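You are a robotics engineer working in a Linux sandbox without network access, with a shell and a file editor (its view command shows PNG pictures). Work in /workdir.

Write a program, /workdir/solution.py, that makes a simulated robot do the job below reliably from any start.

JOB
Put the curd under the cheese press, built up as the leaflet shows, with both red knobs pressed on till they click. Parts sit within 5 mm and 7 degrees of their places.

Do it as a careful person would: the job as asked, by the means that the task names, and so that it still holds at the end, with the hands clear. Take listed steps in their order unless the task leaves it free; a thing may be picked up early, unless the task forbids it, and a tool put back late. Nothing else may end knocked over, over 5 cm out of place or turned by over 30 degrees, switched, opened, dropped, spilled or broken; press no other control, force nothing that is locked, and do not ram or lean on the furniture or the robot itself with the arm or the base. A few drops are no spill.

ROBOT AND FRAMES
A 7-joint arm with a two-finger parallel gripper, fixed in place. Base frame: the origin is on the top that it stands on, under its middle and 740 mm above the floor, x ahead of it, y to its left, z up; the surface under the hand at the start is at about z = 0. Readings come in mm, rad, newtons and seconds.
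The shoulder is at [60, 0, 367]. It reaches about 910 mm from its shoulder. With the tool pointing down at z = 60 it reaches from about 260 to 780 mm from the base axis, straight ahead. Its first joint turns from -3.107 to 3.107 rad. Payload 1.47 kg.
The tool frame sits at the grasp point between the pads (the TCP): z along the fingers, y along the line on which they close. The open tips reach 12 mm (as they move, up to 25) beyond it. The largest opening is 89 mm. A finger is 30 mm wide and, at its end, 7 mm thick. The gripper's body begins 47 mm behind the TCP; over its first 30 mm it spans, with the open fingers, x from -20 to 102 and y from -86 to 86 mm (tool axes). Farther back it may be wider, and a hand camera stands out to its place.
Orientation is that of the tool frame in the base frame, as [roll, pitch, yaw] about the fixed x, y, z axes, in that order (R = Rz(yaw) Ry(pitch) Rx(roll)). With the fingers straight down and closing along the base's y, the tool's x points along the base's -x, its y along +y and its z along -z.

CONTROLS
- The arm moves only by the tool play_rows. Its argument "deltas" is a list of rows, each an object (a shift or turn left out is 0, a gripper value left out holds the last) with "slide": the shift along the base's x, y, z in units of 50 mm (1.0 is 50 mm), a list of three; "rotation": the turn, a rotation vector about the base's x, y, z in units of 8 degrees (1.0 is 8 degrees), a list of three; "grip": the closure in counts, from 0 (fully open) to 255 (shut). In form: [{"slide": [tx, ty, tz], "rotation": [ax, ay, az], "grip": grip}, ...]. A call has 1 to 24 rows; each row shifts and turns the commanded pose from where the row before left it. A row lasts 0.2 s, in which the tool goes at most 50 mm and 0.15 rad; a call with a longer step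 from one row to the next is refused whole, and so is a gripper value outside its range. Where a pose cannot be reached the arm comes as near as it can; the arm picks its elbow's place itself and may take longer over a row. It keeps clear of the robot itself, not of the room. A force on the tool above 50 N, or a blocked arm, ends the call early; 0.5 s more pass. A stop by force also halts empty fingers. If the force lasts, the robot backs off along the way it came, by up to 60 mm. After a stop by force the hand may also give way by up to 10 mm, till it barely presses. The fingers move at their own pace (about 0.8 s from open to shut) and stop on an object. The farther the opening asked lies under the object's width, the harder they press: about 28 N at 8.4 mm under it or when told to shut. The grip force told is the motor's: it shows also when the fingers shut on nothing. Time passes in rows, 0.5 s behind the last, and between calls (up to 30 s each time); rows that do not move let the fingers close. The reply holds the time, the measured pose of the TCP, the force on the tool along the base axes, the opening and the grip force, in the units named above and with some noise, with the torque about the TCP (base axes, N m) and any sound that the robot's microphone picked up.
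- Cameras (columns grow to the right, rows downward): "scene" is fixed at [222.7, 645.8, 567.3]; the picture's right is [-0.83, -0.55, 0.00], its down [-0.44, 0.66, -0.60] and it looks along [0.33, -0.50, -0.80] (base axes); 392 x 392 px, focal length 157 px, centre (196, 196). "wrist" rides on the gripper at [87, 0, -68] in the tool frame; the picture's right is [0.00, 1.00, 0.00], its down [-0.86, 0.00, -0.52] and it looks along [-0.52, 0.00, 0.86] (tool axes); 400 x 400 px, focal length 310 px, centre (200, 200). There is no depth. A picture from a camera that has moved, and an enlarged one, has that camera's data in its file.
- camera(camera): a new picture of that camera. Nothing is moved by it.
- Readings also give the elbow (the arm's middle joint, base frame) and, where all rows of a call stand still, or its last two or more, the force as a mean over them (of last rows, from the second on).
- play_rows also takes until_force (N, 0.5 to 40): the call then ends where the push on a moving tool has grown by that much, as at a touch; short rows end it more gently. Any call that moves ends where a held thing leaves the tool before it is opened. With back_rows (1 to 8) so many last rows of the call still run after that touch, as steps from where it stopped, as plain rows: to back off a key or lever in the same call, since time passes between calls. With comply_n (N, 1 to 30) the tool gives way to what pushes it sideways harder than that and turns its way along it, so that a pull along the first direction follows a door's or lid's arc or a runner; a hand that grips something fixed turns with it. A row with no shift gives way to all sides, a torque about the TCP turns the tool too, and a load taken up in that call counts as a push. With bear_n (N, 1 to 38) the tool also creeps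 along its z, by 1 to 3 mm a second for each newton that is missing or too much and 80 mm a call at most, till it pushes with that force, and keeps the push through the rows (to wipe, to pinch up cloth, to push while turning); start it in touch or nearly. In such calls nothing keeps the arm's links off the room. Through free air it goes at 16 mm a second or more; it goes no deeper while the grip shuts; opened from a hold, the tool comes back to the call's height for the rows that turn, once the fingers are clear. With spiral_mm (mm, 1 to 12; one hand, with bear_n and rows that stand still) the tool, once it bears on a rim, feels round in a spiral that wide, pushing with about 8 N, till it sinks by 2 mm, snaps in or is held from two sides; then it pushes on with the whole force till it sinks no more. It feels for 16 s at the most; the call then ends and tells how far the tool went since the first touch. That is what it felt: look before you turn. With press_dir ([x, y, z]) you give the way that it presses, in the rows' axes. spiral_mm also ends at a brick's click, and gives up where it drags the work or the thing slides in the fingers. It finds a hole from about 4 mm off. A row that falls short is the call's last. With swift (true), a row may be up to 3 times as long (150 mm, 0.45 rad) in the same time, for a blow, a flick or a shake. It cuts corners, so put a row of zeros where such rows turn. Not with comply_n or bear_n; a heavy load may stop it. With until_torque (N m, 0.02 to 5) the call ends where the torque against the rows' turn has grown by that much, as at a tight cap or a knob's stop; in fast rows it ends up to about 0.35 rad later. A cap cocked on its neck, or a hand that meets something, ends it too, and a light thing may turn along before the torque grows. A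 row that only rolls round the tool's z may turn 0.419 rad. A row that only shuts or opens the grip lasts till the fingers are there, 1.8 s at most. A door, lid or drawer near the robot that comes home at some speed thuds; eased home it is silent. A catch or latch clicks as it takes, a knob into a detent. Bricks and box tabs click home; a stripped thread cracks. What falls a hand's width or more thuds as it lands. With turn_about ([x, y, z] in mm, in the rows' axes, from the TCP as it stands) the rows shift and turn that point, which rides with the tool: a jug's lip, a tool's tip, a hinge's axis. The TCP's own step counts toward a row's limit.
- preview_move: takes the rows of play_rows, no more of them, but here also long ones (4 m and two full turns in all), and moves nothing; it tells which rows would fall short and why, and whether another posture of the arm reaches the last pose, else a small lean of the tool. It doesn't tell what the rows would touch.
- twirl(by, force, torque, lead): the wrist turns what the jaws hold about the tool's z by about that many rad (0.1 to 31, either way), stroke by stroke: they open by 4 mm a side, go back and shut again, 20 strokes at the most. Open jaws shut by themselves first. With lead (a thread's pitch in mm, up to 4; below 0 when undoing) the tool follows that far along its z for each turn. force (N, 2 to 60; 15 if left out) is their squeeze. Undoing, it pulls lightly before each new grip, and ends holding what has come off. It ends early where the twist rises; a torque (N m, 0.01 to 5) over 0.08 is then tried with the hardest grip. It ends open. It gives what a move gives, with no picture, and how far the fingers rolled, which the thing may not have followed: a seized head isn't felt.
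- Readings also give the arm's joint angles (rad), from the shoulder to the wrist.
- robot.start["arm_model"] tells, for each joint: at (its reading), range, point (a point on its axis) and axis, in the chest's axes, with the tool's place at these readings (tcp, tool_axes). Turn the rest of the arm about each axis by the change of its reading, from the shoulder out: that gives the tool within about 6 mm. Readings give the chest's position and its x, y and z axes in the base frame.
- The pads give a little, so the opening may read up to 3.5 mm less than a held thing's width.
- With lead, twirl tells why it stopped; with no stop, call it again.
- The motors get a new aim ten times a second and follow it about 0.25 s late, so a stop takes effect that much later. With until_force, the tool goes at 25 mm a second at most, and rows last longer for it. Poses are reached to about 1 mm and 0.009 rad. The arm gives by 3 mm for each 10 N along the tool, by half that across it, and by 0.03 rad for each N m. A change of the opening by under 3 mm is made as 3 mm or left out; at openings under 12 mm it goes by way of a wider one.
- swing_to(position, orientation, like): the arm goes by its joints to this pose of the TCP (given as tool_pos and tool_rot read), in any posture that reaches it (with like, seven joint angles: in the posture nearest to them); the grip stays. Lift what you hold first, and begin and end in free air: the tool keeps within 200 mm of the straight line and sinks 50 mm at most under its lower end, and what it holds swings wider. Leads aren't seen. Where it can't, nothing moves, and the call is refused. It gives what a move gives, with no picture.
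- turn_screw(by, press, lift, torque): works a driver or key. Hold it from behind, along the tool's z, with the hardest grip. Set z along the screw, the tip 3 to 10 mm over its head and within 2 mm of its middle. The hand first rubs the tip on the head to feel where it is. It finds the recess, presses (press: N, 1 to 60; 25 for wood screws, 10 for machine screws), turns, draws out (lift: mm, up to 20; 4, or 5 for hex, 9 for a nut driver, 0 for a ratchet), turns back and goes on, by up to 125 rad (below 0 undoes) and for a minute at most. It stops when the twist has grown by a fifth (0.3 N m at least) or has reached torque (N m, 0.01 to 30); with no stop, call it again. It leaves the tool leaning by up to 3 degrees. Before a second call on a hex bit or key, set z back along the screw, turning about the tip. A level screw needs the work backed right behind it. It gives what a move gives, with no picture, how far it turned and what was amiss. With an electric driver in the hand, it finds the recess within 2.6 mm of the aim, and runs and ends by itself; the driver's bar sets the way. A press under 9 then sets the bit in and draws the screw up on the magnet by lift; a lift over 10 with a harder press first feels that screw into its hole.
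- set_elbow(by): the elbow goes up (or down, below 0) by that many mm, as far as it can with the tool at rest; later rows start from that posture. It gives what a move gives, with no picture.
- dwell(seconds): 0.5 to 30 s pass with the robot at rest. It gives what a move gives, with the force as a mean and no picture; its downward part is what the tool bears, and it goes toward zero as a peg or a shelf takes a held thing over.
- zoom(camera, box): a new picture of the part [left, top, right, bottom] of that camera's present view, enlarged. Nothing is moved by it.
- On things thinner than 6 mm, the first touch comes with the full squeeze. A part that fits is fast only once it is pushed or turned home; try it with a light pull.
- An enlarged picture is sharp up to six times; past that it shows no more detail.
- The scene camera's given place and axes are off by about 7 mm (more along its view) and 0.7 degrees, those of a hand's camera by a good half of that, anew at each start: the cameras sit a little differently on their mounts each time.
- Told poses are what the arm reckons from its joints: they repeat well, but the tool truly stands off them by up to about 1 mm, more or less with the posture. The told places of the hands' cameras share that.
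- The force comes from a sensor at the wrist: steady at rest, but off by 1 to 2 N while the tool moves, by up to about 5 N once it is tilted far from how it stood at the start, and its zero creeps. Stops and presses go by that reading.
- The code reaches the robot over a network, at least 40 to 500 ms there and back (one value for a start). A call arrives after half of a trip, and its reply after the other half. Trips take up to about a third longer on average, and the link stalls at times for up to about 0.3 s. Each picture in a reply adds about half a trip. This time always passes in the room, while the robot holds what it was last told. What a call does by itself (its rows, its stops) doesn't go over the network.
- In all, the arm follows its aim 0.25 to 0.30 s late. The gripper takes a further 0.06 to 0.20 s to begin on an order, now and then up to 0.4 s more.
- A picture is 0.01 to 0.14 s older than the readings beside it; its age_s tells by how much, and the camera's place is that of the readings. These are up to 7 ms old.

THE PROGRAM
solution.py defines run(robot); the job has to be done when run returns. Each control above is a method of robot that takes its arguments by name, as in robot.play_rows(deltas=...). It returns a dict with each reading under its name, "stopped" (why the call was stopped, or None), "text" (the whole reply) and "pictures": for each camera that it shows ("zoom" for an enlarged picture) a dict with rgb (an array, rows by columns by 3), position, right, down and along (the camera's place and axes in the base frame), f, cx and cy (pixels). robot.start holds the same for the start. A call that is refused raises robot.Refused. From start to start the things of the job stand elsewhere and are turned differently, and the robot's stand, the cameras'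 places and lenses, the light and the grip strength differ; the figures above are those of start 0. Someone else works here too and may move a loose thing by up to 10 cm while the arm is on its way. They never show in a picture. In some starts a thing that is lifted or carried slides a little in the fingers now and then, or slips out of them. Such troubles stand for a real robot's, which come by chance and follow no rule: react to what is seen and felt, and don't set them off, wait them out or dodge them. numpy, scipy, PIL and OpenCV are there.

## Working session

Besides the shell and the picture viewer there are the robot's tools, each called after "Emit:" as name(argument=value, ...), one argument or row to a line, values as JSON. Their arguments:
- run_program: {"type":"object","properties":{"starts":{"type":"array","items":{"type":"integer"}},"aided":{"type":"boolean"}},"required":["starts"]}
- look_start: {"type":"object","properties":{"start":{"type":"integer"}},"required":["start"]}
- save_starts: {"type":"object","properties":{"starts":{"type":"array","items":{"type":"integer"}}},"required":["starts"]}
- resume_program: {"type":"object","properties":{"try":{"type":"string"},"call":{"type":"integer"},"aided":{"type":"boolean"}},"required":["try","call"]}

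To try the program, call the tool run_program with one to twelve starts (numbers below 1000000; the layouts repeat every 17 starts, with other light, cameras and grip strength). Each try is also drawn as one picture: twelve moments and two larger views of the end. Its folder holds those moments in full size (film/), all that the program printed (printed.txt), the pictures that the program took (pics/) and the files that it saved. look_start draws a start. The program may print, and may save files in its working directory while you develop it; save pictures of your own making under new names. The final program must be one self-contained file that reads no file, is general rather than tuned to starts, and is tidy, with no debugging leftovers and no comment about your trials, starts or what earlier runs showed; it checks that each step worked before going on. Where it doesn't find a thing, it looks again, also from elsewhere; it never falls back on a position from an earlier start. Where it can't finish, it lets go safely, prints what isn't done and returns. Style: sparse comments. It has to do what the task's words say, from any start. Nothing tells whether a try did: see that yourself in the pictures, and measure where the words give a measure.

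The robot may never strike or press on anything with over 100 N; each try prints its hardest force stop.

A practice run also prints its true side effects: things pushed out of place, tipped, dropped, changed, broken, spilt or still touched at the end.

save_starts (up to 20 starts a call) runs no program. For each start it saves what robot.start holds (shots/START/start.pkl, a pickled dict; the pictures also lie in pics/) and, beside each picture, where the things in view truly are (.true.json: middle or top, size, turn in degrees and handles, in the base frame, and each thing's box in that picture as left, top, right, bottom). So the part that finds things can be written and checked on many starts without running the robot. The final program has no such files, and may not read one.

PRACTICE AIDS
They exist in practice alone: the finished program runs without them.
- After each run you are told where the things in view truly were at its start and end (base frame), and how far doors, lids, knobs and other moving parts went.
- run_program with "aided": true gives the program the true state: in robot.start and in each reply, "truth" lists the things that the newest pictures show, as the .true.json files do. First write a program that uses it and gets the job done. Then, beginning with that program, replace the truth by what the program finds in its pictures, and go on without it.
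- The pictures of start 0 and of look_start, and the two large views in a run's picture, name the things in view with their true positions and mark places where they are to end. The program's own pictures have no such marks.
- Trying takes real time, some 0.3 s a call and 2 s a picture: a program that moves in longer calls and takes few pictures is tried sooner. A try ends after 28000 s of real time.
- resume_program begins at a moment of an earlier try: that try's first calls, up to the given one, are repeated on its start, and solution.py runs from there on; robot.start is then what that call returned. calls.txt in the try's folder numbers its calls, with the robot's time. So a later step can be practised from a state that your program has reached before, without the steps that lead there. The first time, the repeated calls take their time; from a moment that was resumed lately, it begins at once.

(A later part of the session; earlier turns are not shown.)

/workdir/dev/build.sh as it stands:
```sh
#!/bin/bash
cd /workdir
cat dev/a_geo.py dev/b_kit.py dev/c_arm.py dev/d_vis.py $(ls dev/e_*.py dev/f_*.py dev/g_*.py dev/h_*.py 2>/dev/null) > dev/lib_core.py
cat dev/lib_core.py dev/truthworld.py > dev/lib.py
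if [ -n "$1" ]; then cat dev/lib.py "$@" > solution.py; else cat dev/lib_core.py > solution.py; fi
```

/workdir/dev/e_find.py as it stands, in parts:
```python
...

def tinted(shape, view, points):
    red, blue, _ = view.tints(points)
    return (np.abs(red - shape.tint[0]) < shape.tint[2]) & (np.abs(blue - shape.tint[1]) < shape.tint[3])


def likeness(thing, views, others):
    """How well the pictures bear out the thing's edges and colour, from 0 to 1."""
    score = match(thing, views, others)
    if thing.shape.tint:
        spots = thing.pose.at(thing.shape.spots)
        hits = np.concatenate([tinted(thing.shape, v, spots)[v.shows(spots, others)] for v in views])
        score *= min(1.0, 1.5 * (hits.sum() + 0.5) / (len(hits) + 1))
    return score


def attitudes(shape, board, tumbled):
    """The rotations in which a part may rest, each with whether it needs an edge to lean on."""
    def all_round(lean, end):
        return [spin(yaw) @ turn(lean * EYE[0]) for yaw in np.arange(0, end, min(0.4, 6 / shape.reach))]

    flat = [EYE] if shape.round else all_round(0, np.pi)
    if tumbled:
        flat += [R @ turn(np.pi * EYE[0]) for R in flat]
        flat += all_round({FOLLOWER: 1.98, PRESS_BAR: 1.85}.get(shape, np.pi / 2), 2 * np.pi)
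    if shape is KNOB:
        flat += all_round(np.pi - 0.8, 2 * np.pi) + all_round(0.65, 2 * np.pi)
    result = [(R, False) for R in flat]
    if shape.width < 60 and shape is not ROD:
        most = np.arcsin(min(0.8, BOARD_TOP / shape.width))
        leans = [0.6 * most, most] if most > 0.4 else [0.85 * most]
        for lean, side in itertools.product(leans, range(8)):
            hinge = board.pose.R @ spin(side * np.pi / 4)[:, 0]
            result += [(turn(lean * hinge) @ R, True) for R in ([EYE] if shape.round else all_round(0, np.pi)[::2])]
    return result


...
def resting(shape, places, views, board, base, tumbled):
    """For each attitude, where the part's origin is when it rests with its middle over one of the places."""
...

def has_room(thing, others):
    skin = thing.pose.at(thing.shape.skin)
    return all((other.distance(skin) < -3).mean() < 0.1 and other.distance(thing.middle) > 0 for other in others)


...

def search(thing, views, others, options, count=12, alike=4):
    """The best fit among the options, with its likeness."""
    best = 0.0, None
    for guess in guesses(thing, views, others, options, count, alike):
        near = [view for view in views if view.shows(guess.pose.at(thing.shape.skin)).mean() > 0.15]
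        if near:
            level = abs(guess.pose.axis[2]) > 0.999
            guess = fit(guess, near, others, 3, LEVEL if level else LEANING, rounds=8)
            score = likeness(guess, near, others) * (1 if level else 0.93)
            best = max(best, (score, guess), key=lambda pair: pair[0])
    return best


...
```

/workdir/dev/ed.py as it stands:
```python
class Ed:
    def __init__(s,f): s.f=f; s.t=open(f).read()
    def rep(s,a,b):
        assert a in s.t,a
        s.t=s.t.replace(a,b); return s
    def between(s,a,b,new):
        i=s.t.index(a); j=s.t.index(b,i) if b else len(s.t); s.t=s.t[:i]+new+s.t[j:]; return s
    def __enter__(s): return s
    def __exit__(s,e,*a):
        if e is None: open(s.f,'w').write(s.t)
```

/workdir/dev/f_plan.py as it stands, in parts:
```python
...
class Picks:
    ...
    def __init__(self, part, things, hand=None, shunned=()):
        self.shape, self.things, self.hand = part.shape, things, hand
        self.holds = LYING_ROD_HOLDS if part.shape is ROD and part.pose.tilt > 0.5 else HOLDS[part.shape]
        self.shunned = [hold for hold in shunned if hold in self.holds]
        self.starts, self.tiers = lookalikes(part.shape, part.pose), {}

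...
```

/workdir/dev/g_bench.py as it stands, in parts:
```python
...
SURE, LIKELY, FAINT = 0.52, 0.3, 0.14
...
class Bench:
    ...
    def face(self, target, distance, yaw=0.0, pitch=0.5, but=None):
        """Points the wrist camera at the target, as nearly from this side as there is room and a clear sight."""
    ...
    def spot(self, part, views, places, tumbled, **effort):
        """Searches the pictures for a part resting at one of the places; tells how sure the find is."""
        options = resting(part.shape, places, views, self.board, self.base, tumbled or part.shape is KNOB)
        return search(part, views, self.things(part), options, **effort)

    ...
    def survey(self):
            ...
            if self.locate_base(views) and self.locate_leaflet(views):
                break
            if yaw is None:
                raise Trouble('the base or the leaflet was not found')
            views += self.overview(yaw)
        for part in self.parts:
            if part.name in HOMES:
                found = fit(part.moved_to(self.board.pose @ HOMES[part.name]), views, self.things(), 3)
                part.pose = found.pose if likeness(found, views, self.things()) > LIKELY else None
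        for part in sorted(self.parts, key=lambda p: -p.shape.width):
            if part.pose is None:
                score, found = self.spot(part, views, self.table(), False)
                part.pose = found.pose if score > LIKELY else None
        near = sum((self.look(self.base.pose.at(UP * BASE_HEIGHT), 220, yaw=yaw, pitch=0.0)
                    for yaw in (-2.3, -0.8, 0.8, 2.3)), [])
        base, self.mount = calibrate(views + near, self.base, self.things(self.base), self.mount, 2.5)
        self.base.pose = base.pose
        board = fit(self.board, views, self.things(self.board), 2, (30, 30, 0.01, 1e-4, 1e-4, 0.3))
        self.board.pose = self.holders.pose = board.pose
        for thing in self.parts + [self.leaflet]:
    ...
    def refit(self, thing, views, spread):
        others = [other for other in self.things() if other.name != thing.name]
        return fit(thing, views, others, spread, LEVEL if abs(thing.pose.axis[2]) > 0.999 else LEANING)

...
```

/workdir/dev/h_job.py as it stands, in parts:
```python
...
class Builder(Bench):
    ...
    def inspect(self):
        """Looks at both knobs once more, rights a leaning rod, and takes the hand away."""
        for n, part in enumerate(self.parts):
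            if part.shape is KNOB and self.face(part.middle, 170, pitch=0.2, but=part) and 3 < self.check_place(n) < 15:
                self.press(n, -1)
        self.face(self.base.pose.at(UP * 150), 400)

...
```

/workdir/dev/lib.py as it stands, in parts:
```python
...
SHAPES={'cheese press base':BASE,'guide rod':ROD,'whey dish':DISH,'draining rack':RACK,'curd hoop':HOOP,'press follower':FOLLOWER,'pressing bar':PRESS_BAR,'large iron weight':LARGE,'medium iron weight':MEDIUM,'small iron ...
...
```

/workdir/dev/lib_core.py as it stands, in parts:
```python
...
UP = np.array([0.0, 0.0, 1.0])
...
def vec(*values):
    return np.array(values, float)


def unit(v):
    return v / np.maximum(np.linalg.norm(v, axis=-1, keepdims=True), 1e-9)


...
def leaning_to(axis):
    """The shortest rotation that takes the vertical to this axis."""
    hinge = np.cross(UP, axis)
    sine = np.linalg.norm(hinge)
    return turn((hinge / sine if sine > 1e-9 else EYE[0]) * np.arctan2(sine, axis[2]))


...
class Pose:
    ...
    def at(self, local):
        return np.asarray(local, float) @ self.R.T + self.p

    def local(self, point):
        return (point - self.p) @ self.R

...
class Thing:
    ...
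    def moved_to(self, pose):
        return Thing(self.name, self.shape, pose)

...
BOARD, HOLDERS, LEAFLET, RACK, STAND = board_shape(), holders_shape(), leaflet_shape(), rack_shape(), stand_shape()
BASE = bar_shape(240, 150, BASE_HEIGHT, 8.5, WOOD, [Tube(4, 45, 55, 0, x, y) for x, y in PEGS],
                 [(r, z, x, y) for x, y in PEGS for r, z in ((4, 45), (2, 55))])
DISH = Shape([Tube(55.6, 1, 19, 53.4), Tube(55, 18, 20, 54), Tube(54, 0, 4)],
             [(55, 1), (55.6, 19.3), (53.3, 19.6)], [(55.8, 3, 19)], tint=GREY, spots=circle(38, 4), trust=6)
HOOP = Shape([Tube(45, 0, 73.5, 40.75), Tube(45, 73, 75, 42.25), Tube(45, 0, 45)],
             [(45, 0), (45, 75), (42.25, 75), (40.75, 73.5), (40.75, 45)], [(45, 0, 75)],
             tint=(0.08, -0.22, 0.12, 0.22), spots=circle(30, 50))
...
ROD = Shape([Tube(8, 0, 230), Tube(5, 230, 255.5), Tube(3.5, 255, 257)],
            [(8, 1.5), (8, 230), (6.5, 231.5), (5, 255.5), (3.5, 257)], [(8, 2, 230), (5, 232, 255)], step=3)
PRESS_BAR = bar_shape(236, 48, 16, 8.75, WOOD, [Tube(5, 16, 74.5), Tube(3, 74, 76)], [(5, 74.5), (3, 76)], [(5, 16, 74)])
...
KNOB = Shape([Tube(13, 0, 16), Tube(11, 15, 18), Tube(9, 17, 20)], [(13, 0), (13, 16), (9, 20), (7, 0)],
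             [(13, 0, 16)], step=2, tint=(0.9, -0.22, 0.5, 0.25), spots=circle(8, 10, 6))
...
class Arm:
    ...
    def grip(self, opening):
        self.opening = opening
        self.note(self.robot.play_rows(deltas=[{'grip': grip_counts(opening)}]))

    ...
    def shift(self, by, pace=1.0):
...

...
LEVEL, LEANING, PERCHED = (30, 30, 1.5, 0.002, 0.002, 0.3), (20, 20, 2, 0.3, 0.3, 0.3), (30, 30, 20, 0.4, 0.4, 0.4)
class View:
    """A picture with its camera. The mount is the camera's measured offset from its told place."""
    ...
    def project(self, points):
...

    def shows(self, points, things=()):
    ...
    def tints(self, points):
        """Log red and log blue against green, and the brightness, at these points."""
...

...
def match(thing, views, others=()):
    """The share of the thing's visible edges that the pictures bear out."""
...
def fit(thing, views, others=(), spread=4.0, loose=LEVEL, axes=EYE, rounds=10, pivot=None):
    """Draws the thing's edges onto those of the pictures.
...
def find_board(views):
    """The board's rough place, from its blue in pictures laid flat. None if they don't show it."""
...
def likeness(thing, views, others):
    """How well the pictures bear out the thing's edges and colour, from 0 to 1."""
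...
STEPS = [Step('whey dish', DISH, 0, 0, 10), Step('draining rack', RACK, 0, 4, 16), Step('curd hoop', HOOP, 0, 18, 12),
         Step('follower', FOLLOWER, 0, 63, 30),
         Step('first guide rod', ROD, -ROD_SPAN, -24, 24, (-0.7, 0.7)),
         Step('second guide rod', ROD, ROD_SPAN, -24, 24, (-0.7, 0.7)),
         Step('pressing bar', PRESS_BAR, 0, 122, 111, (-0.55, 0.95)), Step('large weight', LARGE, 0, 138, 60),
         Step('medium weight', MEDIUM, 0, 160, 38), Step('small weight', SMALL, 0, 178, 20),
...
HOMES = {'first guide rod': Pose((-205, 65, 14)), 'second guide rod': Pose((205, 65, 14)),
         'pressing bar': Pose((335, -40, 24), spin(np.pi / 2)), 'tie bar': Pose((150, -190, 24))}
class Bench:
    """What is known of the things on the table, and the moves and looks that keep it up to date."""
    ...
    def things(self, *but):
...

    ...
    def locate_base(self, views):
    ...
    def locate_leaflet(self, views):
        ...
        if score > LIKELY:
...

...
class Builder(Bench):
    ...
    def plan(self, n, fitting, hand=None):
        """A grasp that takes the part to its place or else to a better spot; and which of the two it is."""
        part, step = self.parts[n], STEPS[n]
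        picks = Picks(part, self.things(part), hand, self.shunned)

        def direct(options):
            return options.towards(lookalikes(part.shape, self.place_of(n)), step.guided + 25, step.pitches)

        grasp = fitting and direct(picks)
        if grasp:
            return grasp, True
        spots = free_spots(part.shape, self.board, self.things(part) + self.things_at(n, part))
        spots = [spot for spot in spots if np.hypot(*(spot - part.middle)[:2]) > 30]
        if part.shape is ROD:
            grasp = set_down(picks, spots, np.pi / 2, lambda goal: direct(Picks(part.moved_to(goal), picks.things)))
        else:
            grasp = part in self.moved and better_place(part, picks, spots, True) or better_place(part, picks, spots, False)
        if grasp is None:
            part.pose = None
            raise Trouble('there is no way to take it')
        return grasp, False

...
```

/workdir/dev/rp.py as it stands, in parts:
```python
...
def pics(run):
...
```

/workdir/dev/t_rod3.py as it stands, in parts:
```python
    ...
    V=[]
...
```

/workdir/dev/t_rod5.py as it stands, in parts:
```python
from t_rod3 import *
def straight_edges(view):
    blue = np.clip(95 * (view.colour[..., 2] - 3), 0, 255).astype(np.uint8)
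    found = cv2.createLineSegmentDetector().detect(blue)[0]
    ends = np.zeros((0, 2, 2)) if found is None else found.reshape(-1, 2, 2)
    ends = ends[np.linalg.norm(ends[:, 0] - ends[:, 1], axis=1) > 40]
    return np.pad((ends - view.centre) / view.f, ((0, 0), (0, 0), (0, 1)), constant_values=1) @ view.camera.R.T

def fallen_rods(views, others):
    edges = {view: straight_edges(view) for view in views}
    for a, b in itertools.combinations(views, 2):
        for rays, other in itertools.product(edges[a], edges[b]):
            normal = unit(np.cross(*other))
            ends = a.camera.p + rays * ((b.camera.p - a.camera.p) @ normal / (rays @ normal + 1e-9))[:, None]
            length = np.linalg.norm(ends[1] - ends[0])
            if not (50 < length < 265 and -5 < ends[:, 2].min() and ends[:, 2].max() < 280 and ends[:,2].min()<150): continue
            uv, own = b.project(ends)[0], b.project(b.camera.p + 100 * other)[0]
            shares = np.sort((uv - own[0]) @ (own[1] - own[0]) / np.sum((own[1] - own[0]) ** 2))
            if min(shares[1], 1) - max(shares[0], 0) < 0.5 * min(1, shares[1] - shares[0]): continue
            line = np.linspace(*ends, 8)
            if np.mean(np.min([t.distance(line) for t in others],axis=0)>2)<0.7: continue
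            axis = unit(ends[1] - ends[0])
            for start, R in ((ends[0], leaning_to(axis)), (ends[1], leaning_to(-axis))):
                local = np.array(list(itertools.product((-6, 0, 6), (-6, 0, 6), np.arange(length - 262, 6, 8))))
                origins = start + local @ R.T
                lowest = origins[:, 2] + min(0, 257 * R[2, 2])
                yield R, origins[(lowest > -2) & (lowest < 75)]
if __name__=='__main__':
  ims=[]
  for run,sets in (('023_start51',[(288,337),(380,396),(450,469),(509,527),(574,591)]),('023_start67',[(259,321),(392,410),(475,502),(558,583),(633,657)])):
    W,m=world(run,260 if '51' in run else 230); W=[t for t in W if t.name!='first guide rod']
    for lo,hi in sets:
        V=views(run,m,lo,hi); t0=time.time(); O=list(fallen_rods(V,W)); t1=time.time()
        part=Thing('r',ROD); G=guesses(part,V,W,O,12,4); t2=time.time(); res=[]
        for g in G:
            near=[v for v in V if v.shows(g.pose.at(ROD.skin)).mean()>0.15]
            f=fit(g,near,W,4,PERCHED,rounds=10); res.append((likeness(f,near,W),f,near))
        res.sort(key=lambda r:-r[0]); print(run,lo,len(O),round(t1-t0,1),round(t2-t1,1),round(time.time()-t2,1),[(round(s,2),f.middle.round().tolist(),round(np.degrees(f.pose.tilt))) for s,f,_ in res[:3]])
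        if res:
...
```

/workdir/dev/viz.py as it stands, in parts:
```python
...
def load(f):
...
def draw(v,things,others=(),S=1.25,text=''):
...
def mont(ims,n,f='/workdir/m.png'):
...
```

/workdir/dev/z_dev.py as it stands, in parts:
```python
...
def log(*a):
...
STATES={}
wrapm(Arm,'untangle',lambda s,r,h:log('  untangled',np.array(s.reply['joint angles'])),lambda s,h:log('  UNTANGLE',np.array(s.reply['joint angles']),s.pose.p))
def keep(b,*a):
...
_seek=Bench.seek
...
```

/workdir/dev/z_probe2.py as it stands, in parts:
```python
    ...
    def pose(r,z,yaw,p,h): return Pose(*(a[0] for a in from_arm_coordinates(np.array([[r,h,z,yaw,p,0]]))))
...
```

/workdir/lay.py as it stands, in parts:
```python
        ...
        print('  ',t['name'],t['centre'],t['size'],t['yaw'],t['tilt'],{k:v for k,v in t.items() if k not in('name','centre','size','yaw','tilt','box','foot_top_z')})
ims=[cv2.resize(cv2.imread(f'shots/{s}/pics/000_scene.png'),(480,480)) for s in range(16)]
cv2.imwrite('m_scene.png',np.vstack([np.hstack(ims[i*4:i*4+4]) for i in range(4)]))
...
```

View /workdir/m.png

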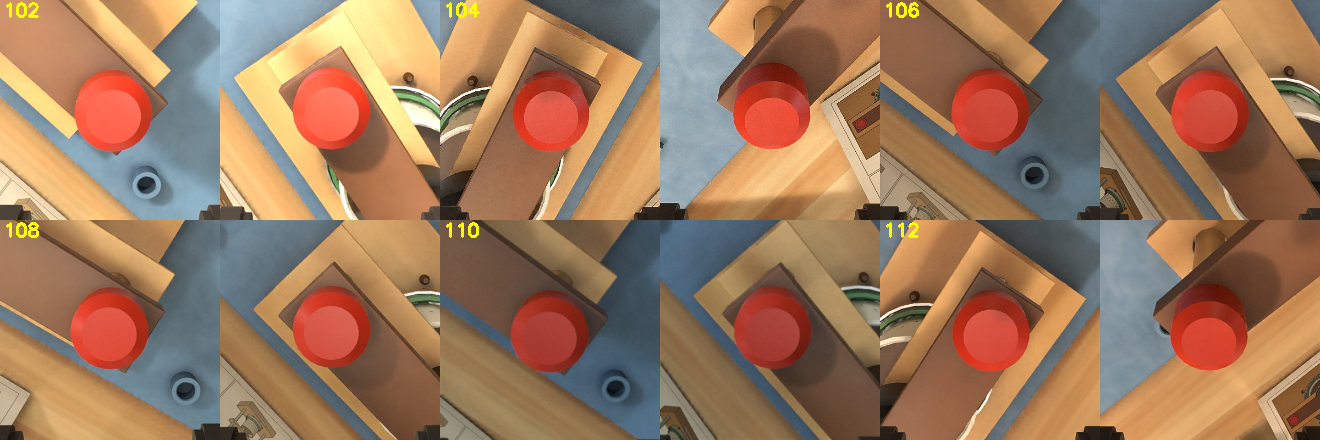

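View /workdir/runs/024_start102/film.png

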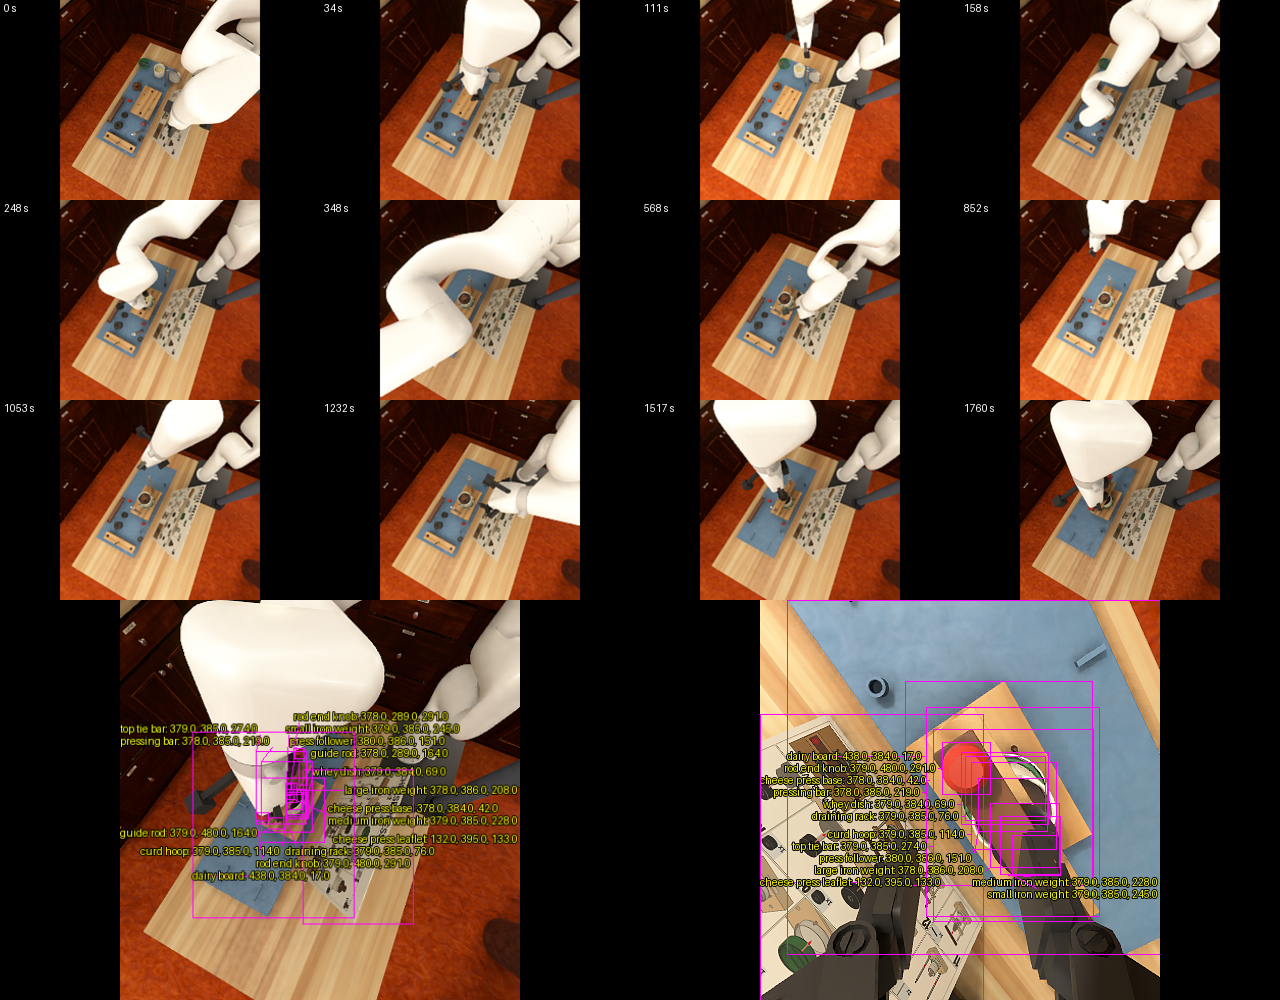

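```bash
cd /workdir; sed -n 205,240p runs/024_start102/calls.txt | cut -c1-110 | tr '\n' ';'; cat > dev/pp.py <<'E'
import sys,glob,os,cv2,numpy as np
d,lo,hi=sys.argv[1],int(sys.argv[2]),int(sys.argv[3]); ims=[]
for f in sorted(glob.glob(f'/workdir/runs/{d}/pics/*.png'),key=lambda f:int(os.path.basename(f).split('_')[0])):
    n=int(os.path.basename(f).split('_')[0])
    if lo<=n<=hi: im=cv2.resize(cv2.imread(f),(300,300)); cv2.putText(im,str(n),(3,16),0,0.6,(0,255,255),2); ims.append(im)
ims+=[ims[0]*0]*(-len(ims)%5)
cv2.imwrite('/workdir/m.png',np.vstack([np.hstack(ims[i:i+5]) for i in range(0,len(ims),5)]))
E
python dev/pp.py 024_start102 195 262
```

```text
205 372.0 s play_rows;206 373.0 s play_rows;207 377.5 s play_rows;208 379.0 s play_rows;209 381.0 s play_rows;210 381.3 s zoom;211 381.8 s zoom;212 389.1 s play_rows;213 391.2 s play_rows;214 393.2 s play_rows;215 394.7 s play_rows;216 395.0 s zoom;217 398.1 s play_rows;218 400.2 s play_rows;219 400.5 s camera;220 402.8 s play_rows;221 404.6 s play_rows;222 404.9 s zoom;223 407.3 s play_rows;224 409.3 s play_rows;225 411.4 s play_rows;226 412.4 s play_rows;227 412.8 s zoom;228 423.9 s play_rows;229 426.0 s play_rows;230 428.0 s play_rows;231 429.1 s play_rows;232 429.4 s zoom;233 431.7 s play_rows;234 433.7 s play_rows;235 435.7 s play_rows;236 436.8 s play_rows;237 437.1 s zoom;238 464.5 s play_rows;239 466.6 s play_rows;240 468.6 s play_rows;
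```

View /workdir/m.png

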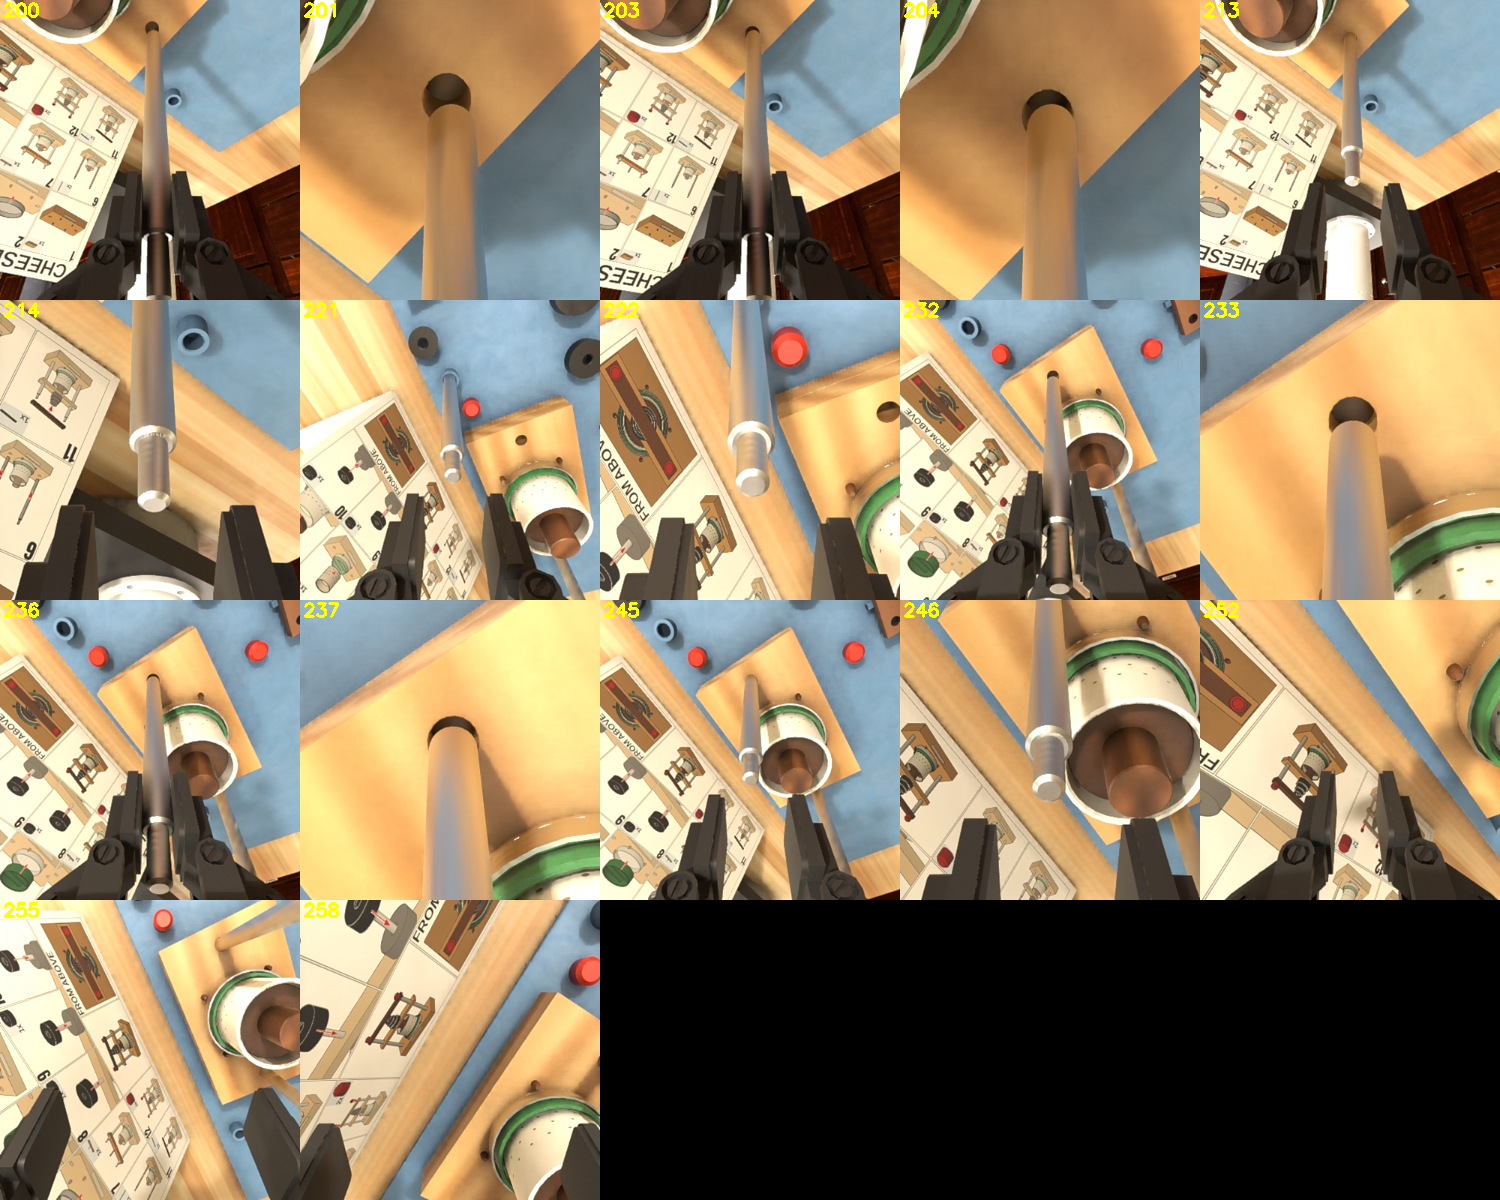

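```bash
cd /workdir/dev; cat > t_sv.py <<'E'
from t_rod3 import *
def survey(run):
    F=sorted(glob.glob(f'/workdir/runs/{run}/pics/*_wrist.json'),key=lambda f:int(os.path.basename(f).split('_')[0]))
    def ld(f):
        d=json.load(open(f)); d['rgb']=np.array(Image.open(f[:-4]+'png').convert('RGB')); return d
    b=Bench.__new__(Bench); b.mount=Pose(); b.held=None
    b.board,b.holders,b.base,b.leaflet=(Thing(*a) for a in (('board', BOARD), ('holders', HOLDERS), ('base', BASE), ('leaflet', LEAFLET)))
    b.fixtures=[Thing('stand', STAND, Pose()), b.board, b.holders, b.base, b.leaflet]; b.parts=[Thing(s.name,s.shape) for s in STEPS]
    b.board.pose=find_board([View(ld(f)) for f in glob.glob(f'/workdir/runs/{run}/pics/000_*.json')])
    V=[]
    for f in F[1:7]: d=ld(f); v=View(d,Pose(),88.8); v.rgb=d['rgb']; V.append(v)
    ok=b.locate_base(V),b.locate_leaflet(V)
    return b,V,ok
if __name__=='__main__':
    b,V,ok=survey(sys.argv[1]); print(ok); H=[]
    for part in b.parts:
        if part.name in HOMES:
            f=fit(part.moved_to(b.board.pose@HOMES[part.name]),V,b.things(),3); H.append(f); print(part.name,likeness(f,V,b.things()),match(f,V,b.things()))
            if part.shape.tint:
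                sp=f.pose.at(part.shape.spots)
                for v in V:
                    s=v.shows(sp)
                    if s.any(): print('    ',*[np.percentile(x,[10,90]) for x in v.tints(sp[s])],v.rgb[tuple(v.project(sp[s])[0].astype(int).T[::-1])].mean(0))
    mont([draw(v,H,b.things(),S=1) for v in V],3)
E
python t_sv.py 024_start102
```

```text
(np.True_, np.True_)
first guide rod 0.40767411611222254 0.40767411611222254
second guide rod 0.5240991777795665 0.5240991777795665
pressing bar 0.22811842529127752 0.6619907243746878
     [-0.  0.] [-0.26 -0.13] [5.61 5.62] [254.75 254.75 208.17]
     [0.02 0.19] [-0.41 -0.35] [5.42 5.6 ] [254.83 230.58 151.08]
     [-0.    0.02] [-0.41 -0.2 ] [5.59 5.62] [250.25 247.08 183.17]
tie bar 0.7404545712198333 0.7404545712198333
     [0.31 0.35] [-0.33 -0.29] [4.94 5.1 ] [191.33 130.75  90.17]
     [0.34 0.37] [-0.37 -0.31] [4.92 5.01] [184.67 123.    82.  ]
```

View /workdir/m.png

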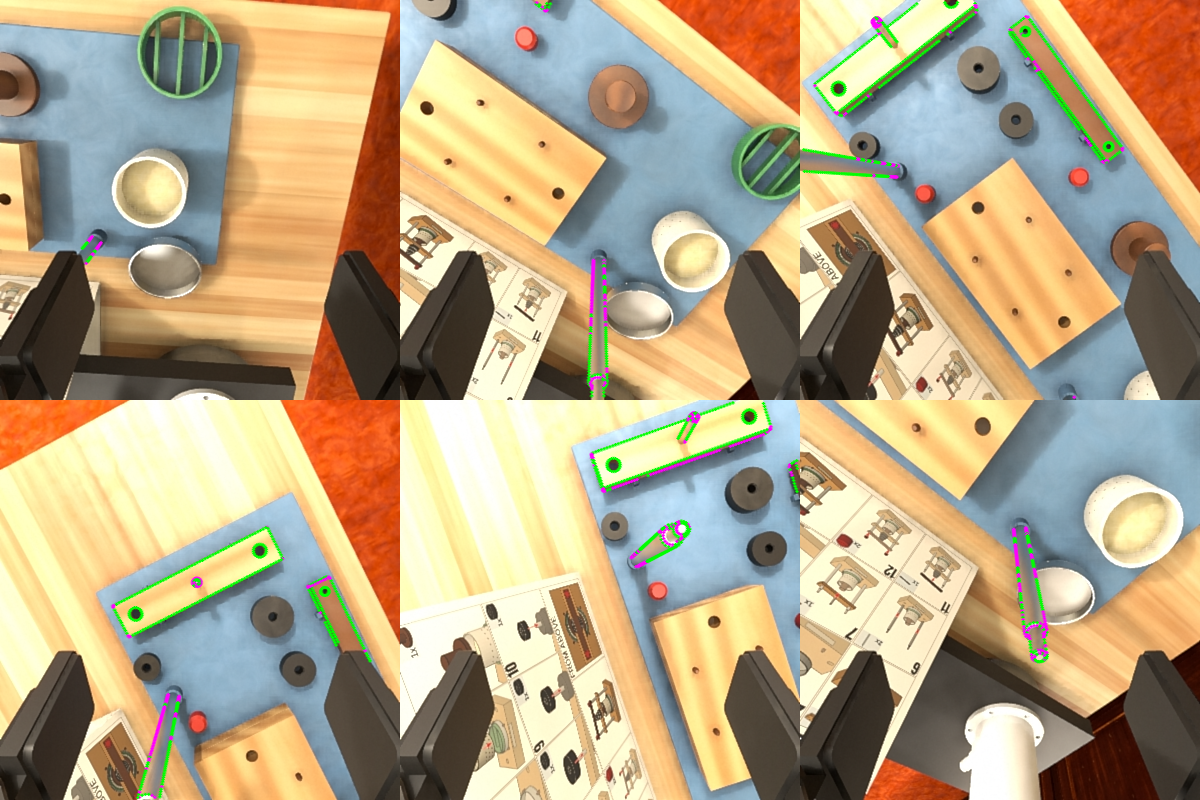

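```bash
cd /workdir/dev; cat > e1.py <<'E'
from ed import Ed
with Ed('e_find.py') as e:
    e.between('def tinted(','def likeness(','''PALE = (LEAFLET, DISH, HOOP, PRESS_BAR, BASE)


def tinted(shape, view, points):
    """Whether these points have the shape's colour; a pale thing may also be overexposed."""
    red, blue, green = view.tints(points)
    washed_out = (red + green > 5.58) & (red < shape.tint[0] + shape.tint[2]) & (shape in PALE)
    return (washed_out | (np.abs(red - shape.tint[0]) < shape.tint[2])
            & (np.abs(blue - shape.tint[1]) < shape.tint[3]))


''')
with Ed('g_bench.py') as e:
    e.rep("part.pose = found.pose if likeness(found, views, self.things()) > LIKELY else None","part.pose = found.pose if match(found, views, self.things()) > LIKELY else None")
    e.rep('''            if part.pose is None:
                score, found = self.spot''','''            if part.name not in HOMES:
                score, found = self.spot''')
with Ed('h_job.py') as e:
    e.rep("self.face(self.base.pose.at(UP * 150), 400)","self.face(self.base.pose.at(UP * 310), 300, pitch=0.3)")
E
PYTHONPATH=. python e1.py; grep -n "def likeness" -B3 -A2 e_find.py; ./build.sh dev/z_dev.py; python t_sv.py 024_start102 | grep -v "^  "; cat > t_light.py <<'E'
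from t_sv import *
for d in sorted(glob.glob('/workdir/runs/0[12]*_start*')):
    F=sorted(glob.glob(d+'/pics/*_wrist.png'),key=lambda f:int(os.path.basename(f).split('_')[0]))[1:7]
    if len(F)<6 or not os.path.exists(d+'/pics/000_scene.png'): continue
    X=np.concatenate([np.array(Image.open(f).convert('RGB')).reshape(-1,3) for f in F]).astype(float); L=np.log(X+20); r,b=L[:,0]-L[:,1],L[:,2]-L[:,1]
    m=(b-r>0.12)&(r<-0.05); w=(b-r<-0.4)&(r<0.4)&(L[:,1]>4.6)
    print(d.split('/')[-1][4:].replace('start',''),f'{np.median(r[m]):.2f} {np.median(b[m]):.2f} g{np.median(X[m,1]):.0f} clip{(X[w,0]>250).mean():.2f}',end=' | ')
E
python t_light.py
```

```text
11-            & (np.abs(blue - shape.tint[1]) < shape.tint[3]))
12-
13-
14:def likeness(thing, views, others):
15-    """How well the pictures bear out the thing's edges and colour, from 0 to 1."""
16-    score = match(thing, views, others)
(np.True_, np.True_)
first guide rod 0.40767411611222254 0.40767411611222254
second guide rod 0.5240991777795665 0.5240991777795665
pressing bar 0.6619907243746878 0.6619907243746878
tie bar 0.7404545712198333 0.7404545712198333
19 -0.16 0.07 g148 clip0.09 | 20 -0.17 0.07 g119 clip0.00 | 24 -0.17 0.14 g109 clip0.00 | 25 -0.15 0.08 g99 clip0.00 | 27 -0.17 0.08 g132 clip0.01 | 29 -0.14 0.09 g119 clip0.01 | 30 -0.16 0.08 g101 clip0.00 | 31 -0.17 0.07 g115 clip0.00 | 33 -0.14 0.10 g138 clip0.22 | 9 -0.15 0.08 g107 clip0.00 | 9 -0.15 0.08 g104 clip0.00 | 10 -0.17 0.08 g103 clip0.00 | 12 -0.15 0.08 g129 clip0.02 | 2 -0.19 0.08 g119 clip0.03 | 3 -0.14 0.05 g112 clip0.01 | 4 -0.17 0.08 g124 clip0.06 | 7 -0.17 0.07 g119 clip0.00 | 11 -0.16 0.11 g101 clip0.00 | 15 -0.11 0.04 g108 clip0.00 | 2 -0.19 0.08 g118 clip0.03 | 6 -0.15 0.06 g112 clip0.00 | 7 -0.17 0.07 g119 clip0.00 | 8 -0.18 0.14 g107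 clip0.01 | 13 -0.12 0.10 g107 clip0.00 | 14 -0.13 0.08 g100 clip0.00 | 20 -0.17 0.07 g114 clip0.00 | 23 -0.15 0.07 g114 clip0.03 | 25 -0.15 0.08 g98 clip0.00 | 32 -0.16 0.10 g107 clip0.00 | 34 -0.15 0.08 g118 clip0.00 | 35 -0.20 0.10 g117 clip0.00 | 38 -0.16 0.06 g112 clip0.00 | 39 -0.15 0.07 g133 clip0.04 | 43 -0.16 0.07 g120 clip0.06 | 44 -0.15 0.08 g129 clip0.02 | 46 -0.19 0.10 g110 clip0.00 | 50 -0.18 0.08 g113 clip0.00 | 51 -0.21 0.10 g120 clip0.00 | 56 -0.15 0.07 g110 clip0.07 | 60 -0.12 0.07 g126 clip0.23 | 61 -0.14 0.07 g142 clip0.17 | 63 -0.15 0.09 g106 clip0.03 | 67 -0.19 0.10 g120 clip0.02 | 102 -0.16 0.09 g169 clip0.54 | 104 -0.12 0.06 g139 clip0.18 | 106 -0.14 0.09 g109 clip0.00 | 108 -0.16 0.09 g132 clip0.00 | 110 -0.23 0.16 g102 clip0.00 | 112 -0.11 0.06 g136 clip0.14 | 
```

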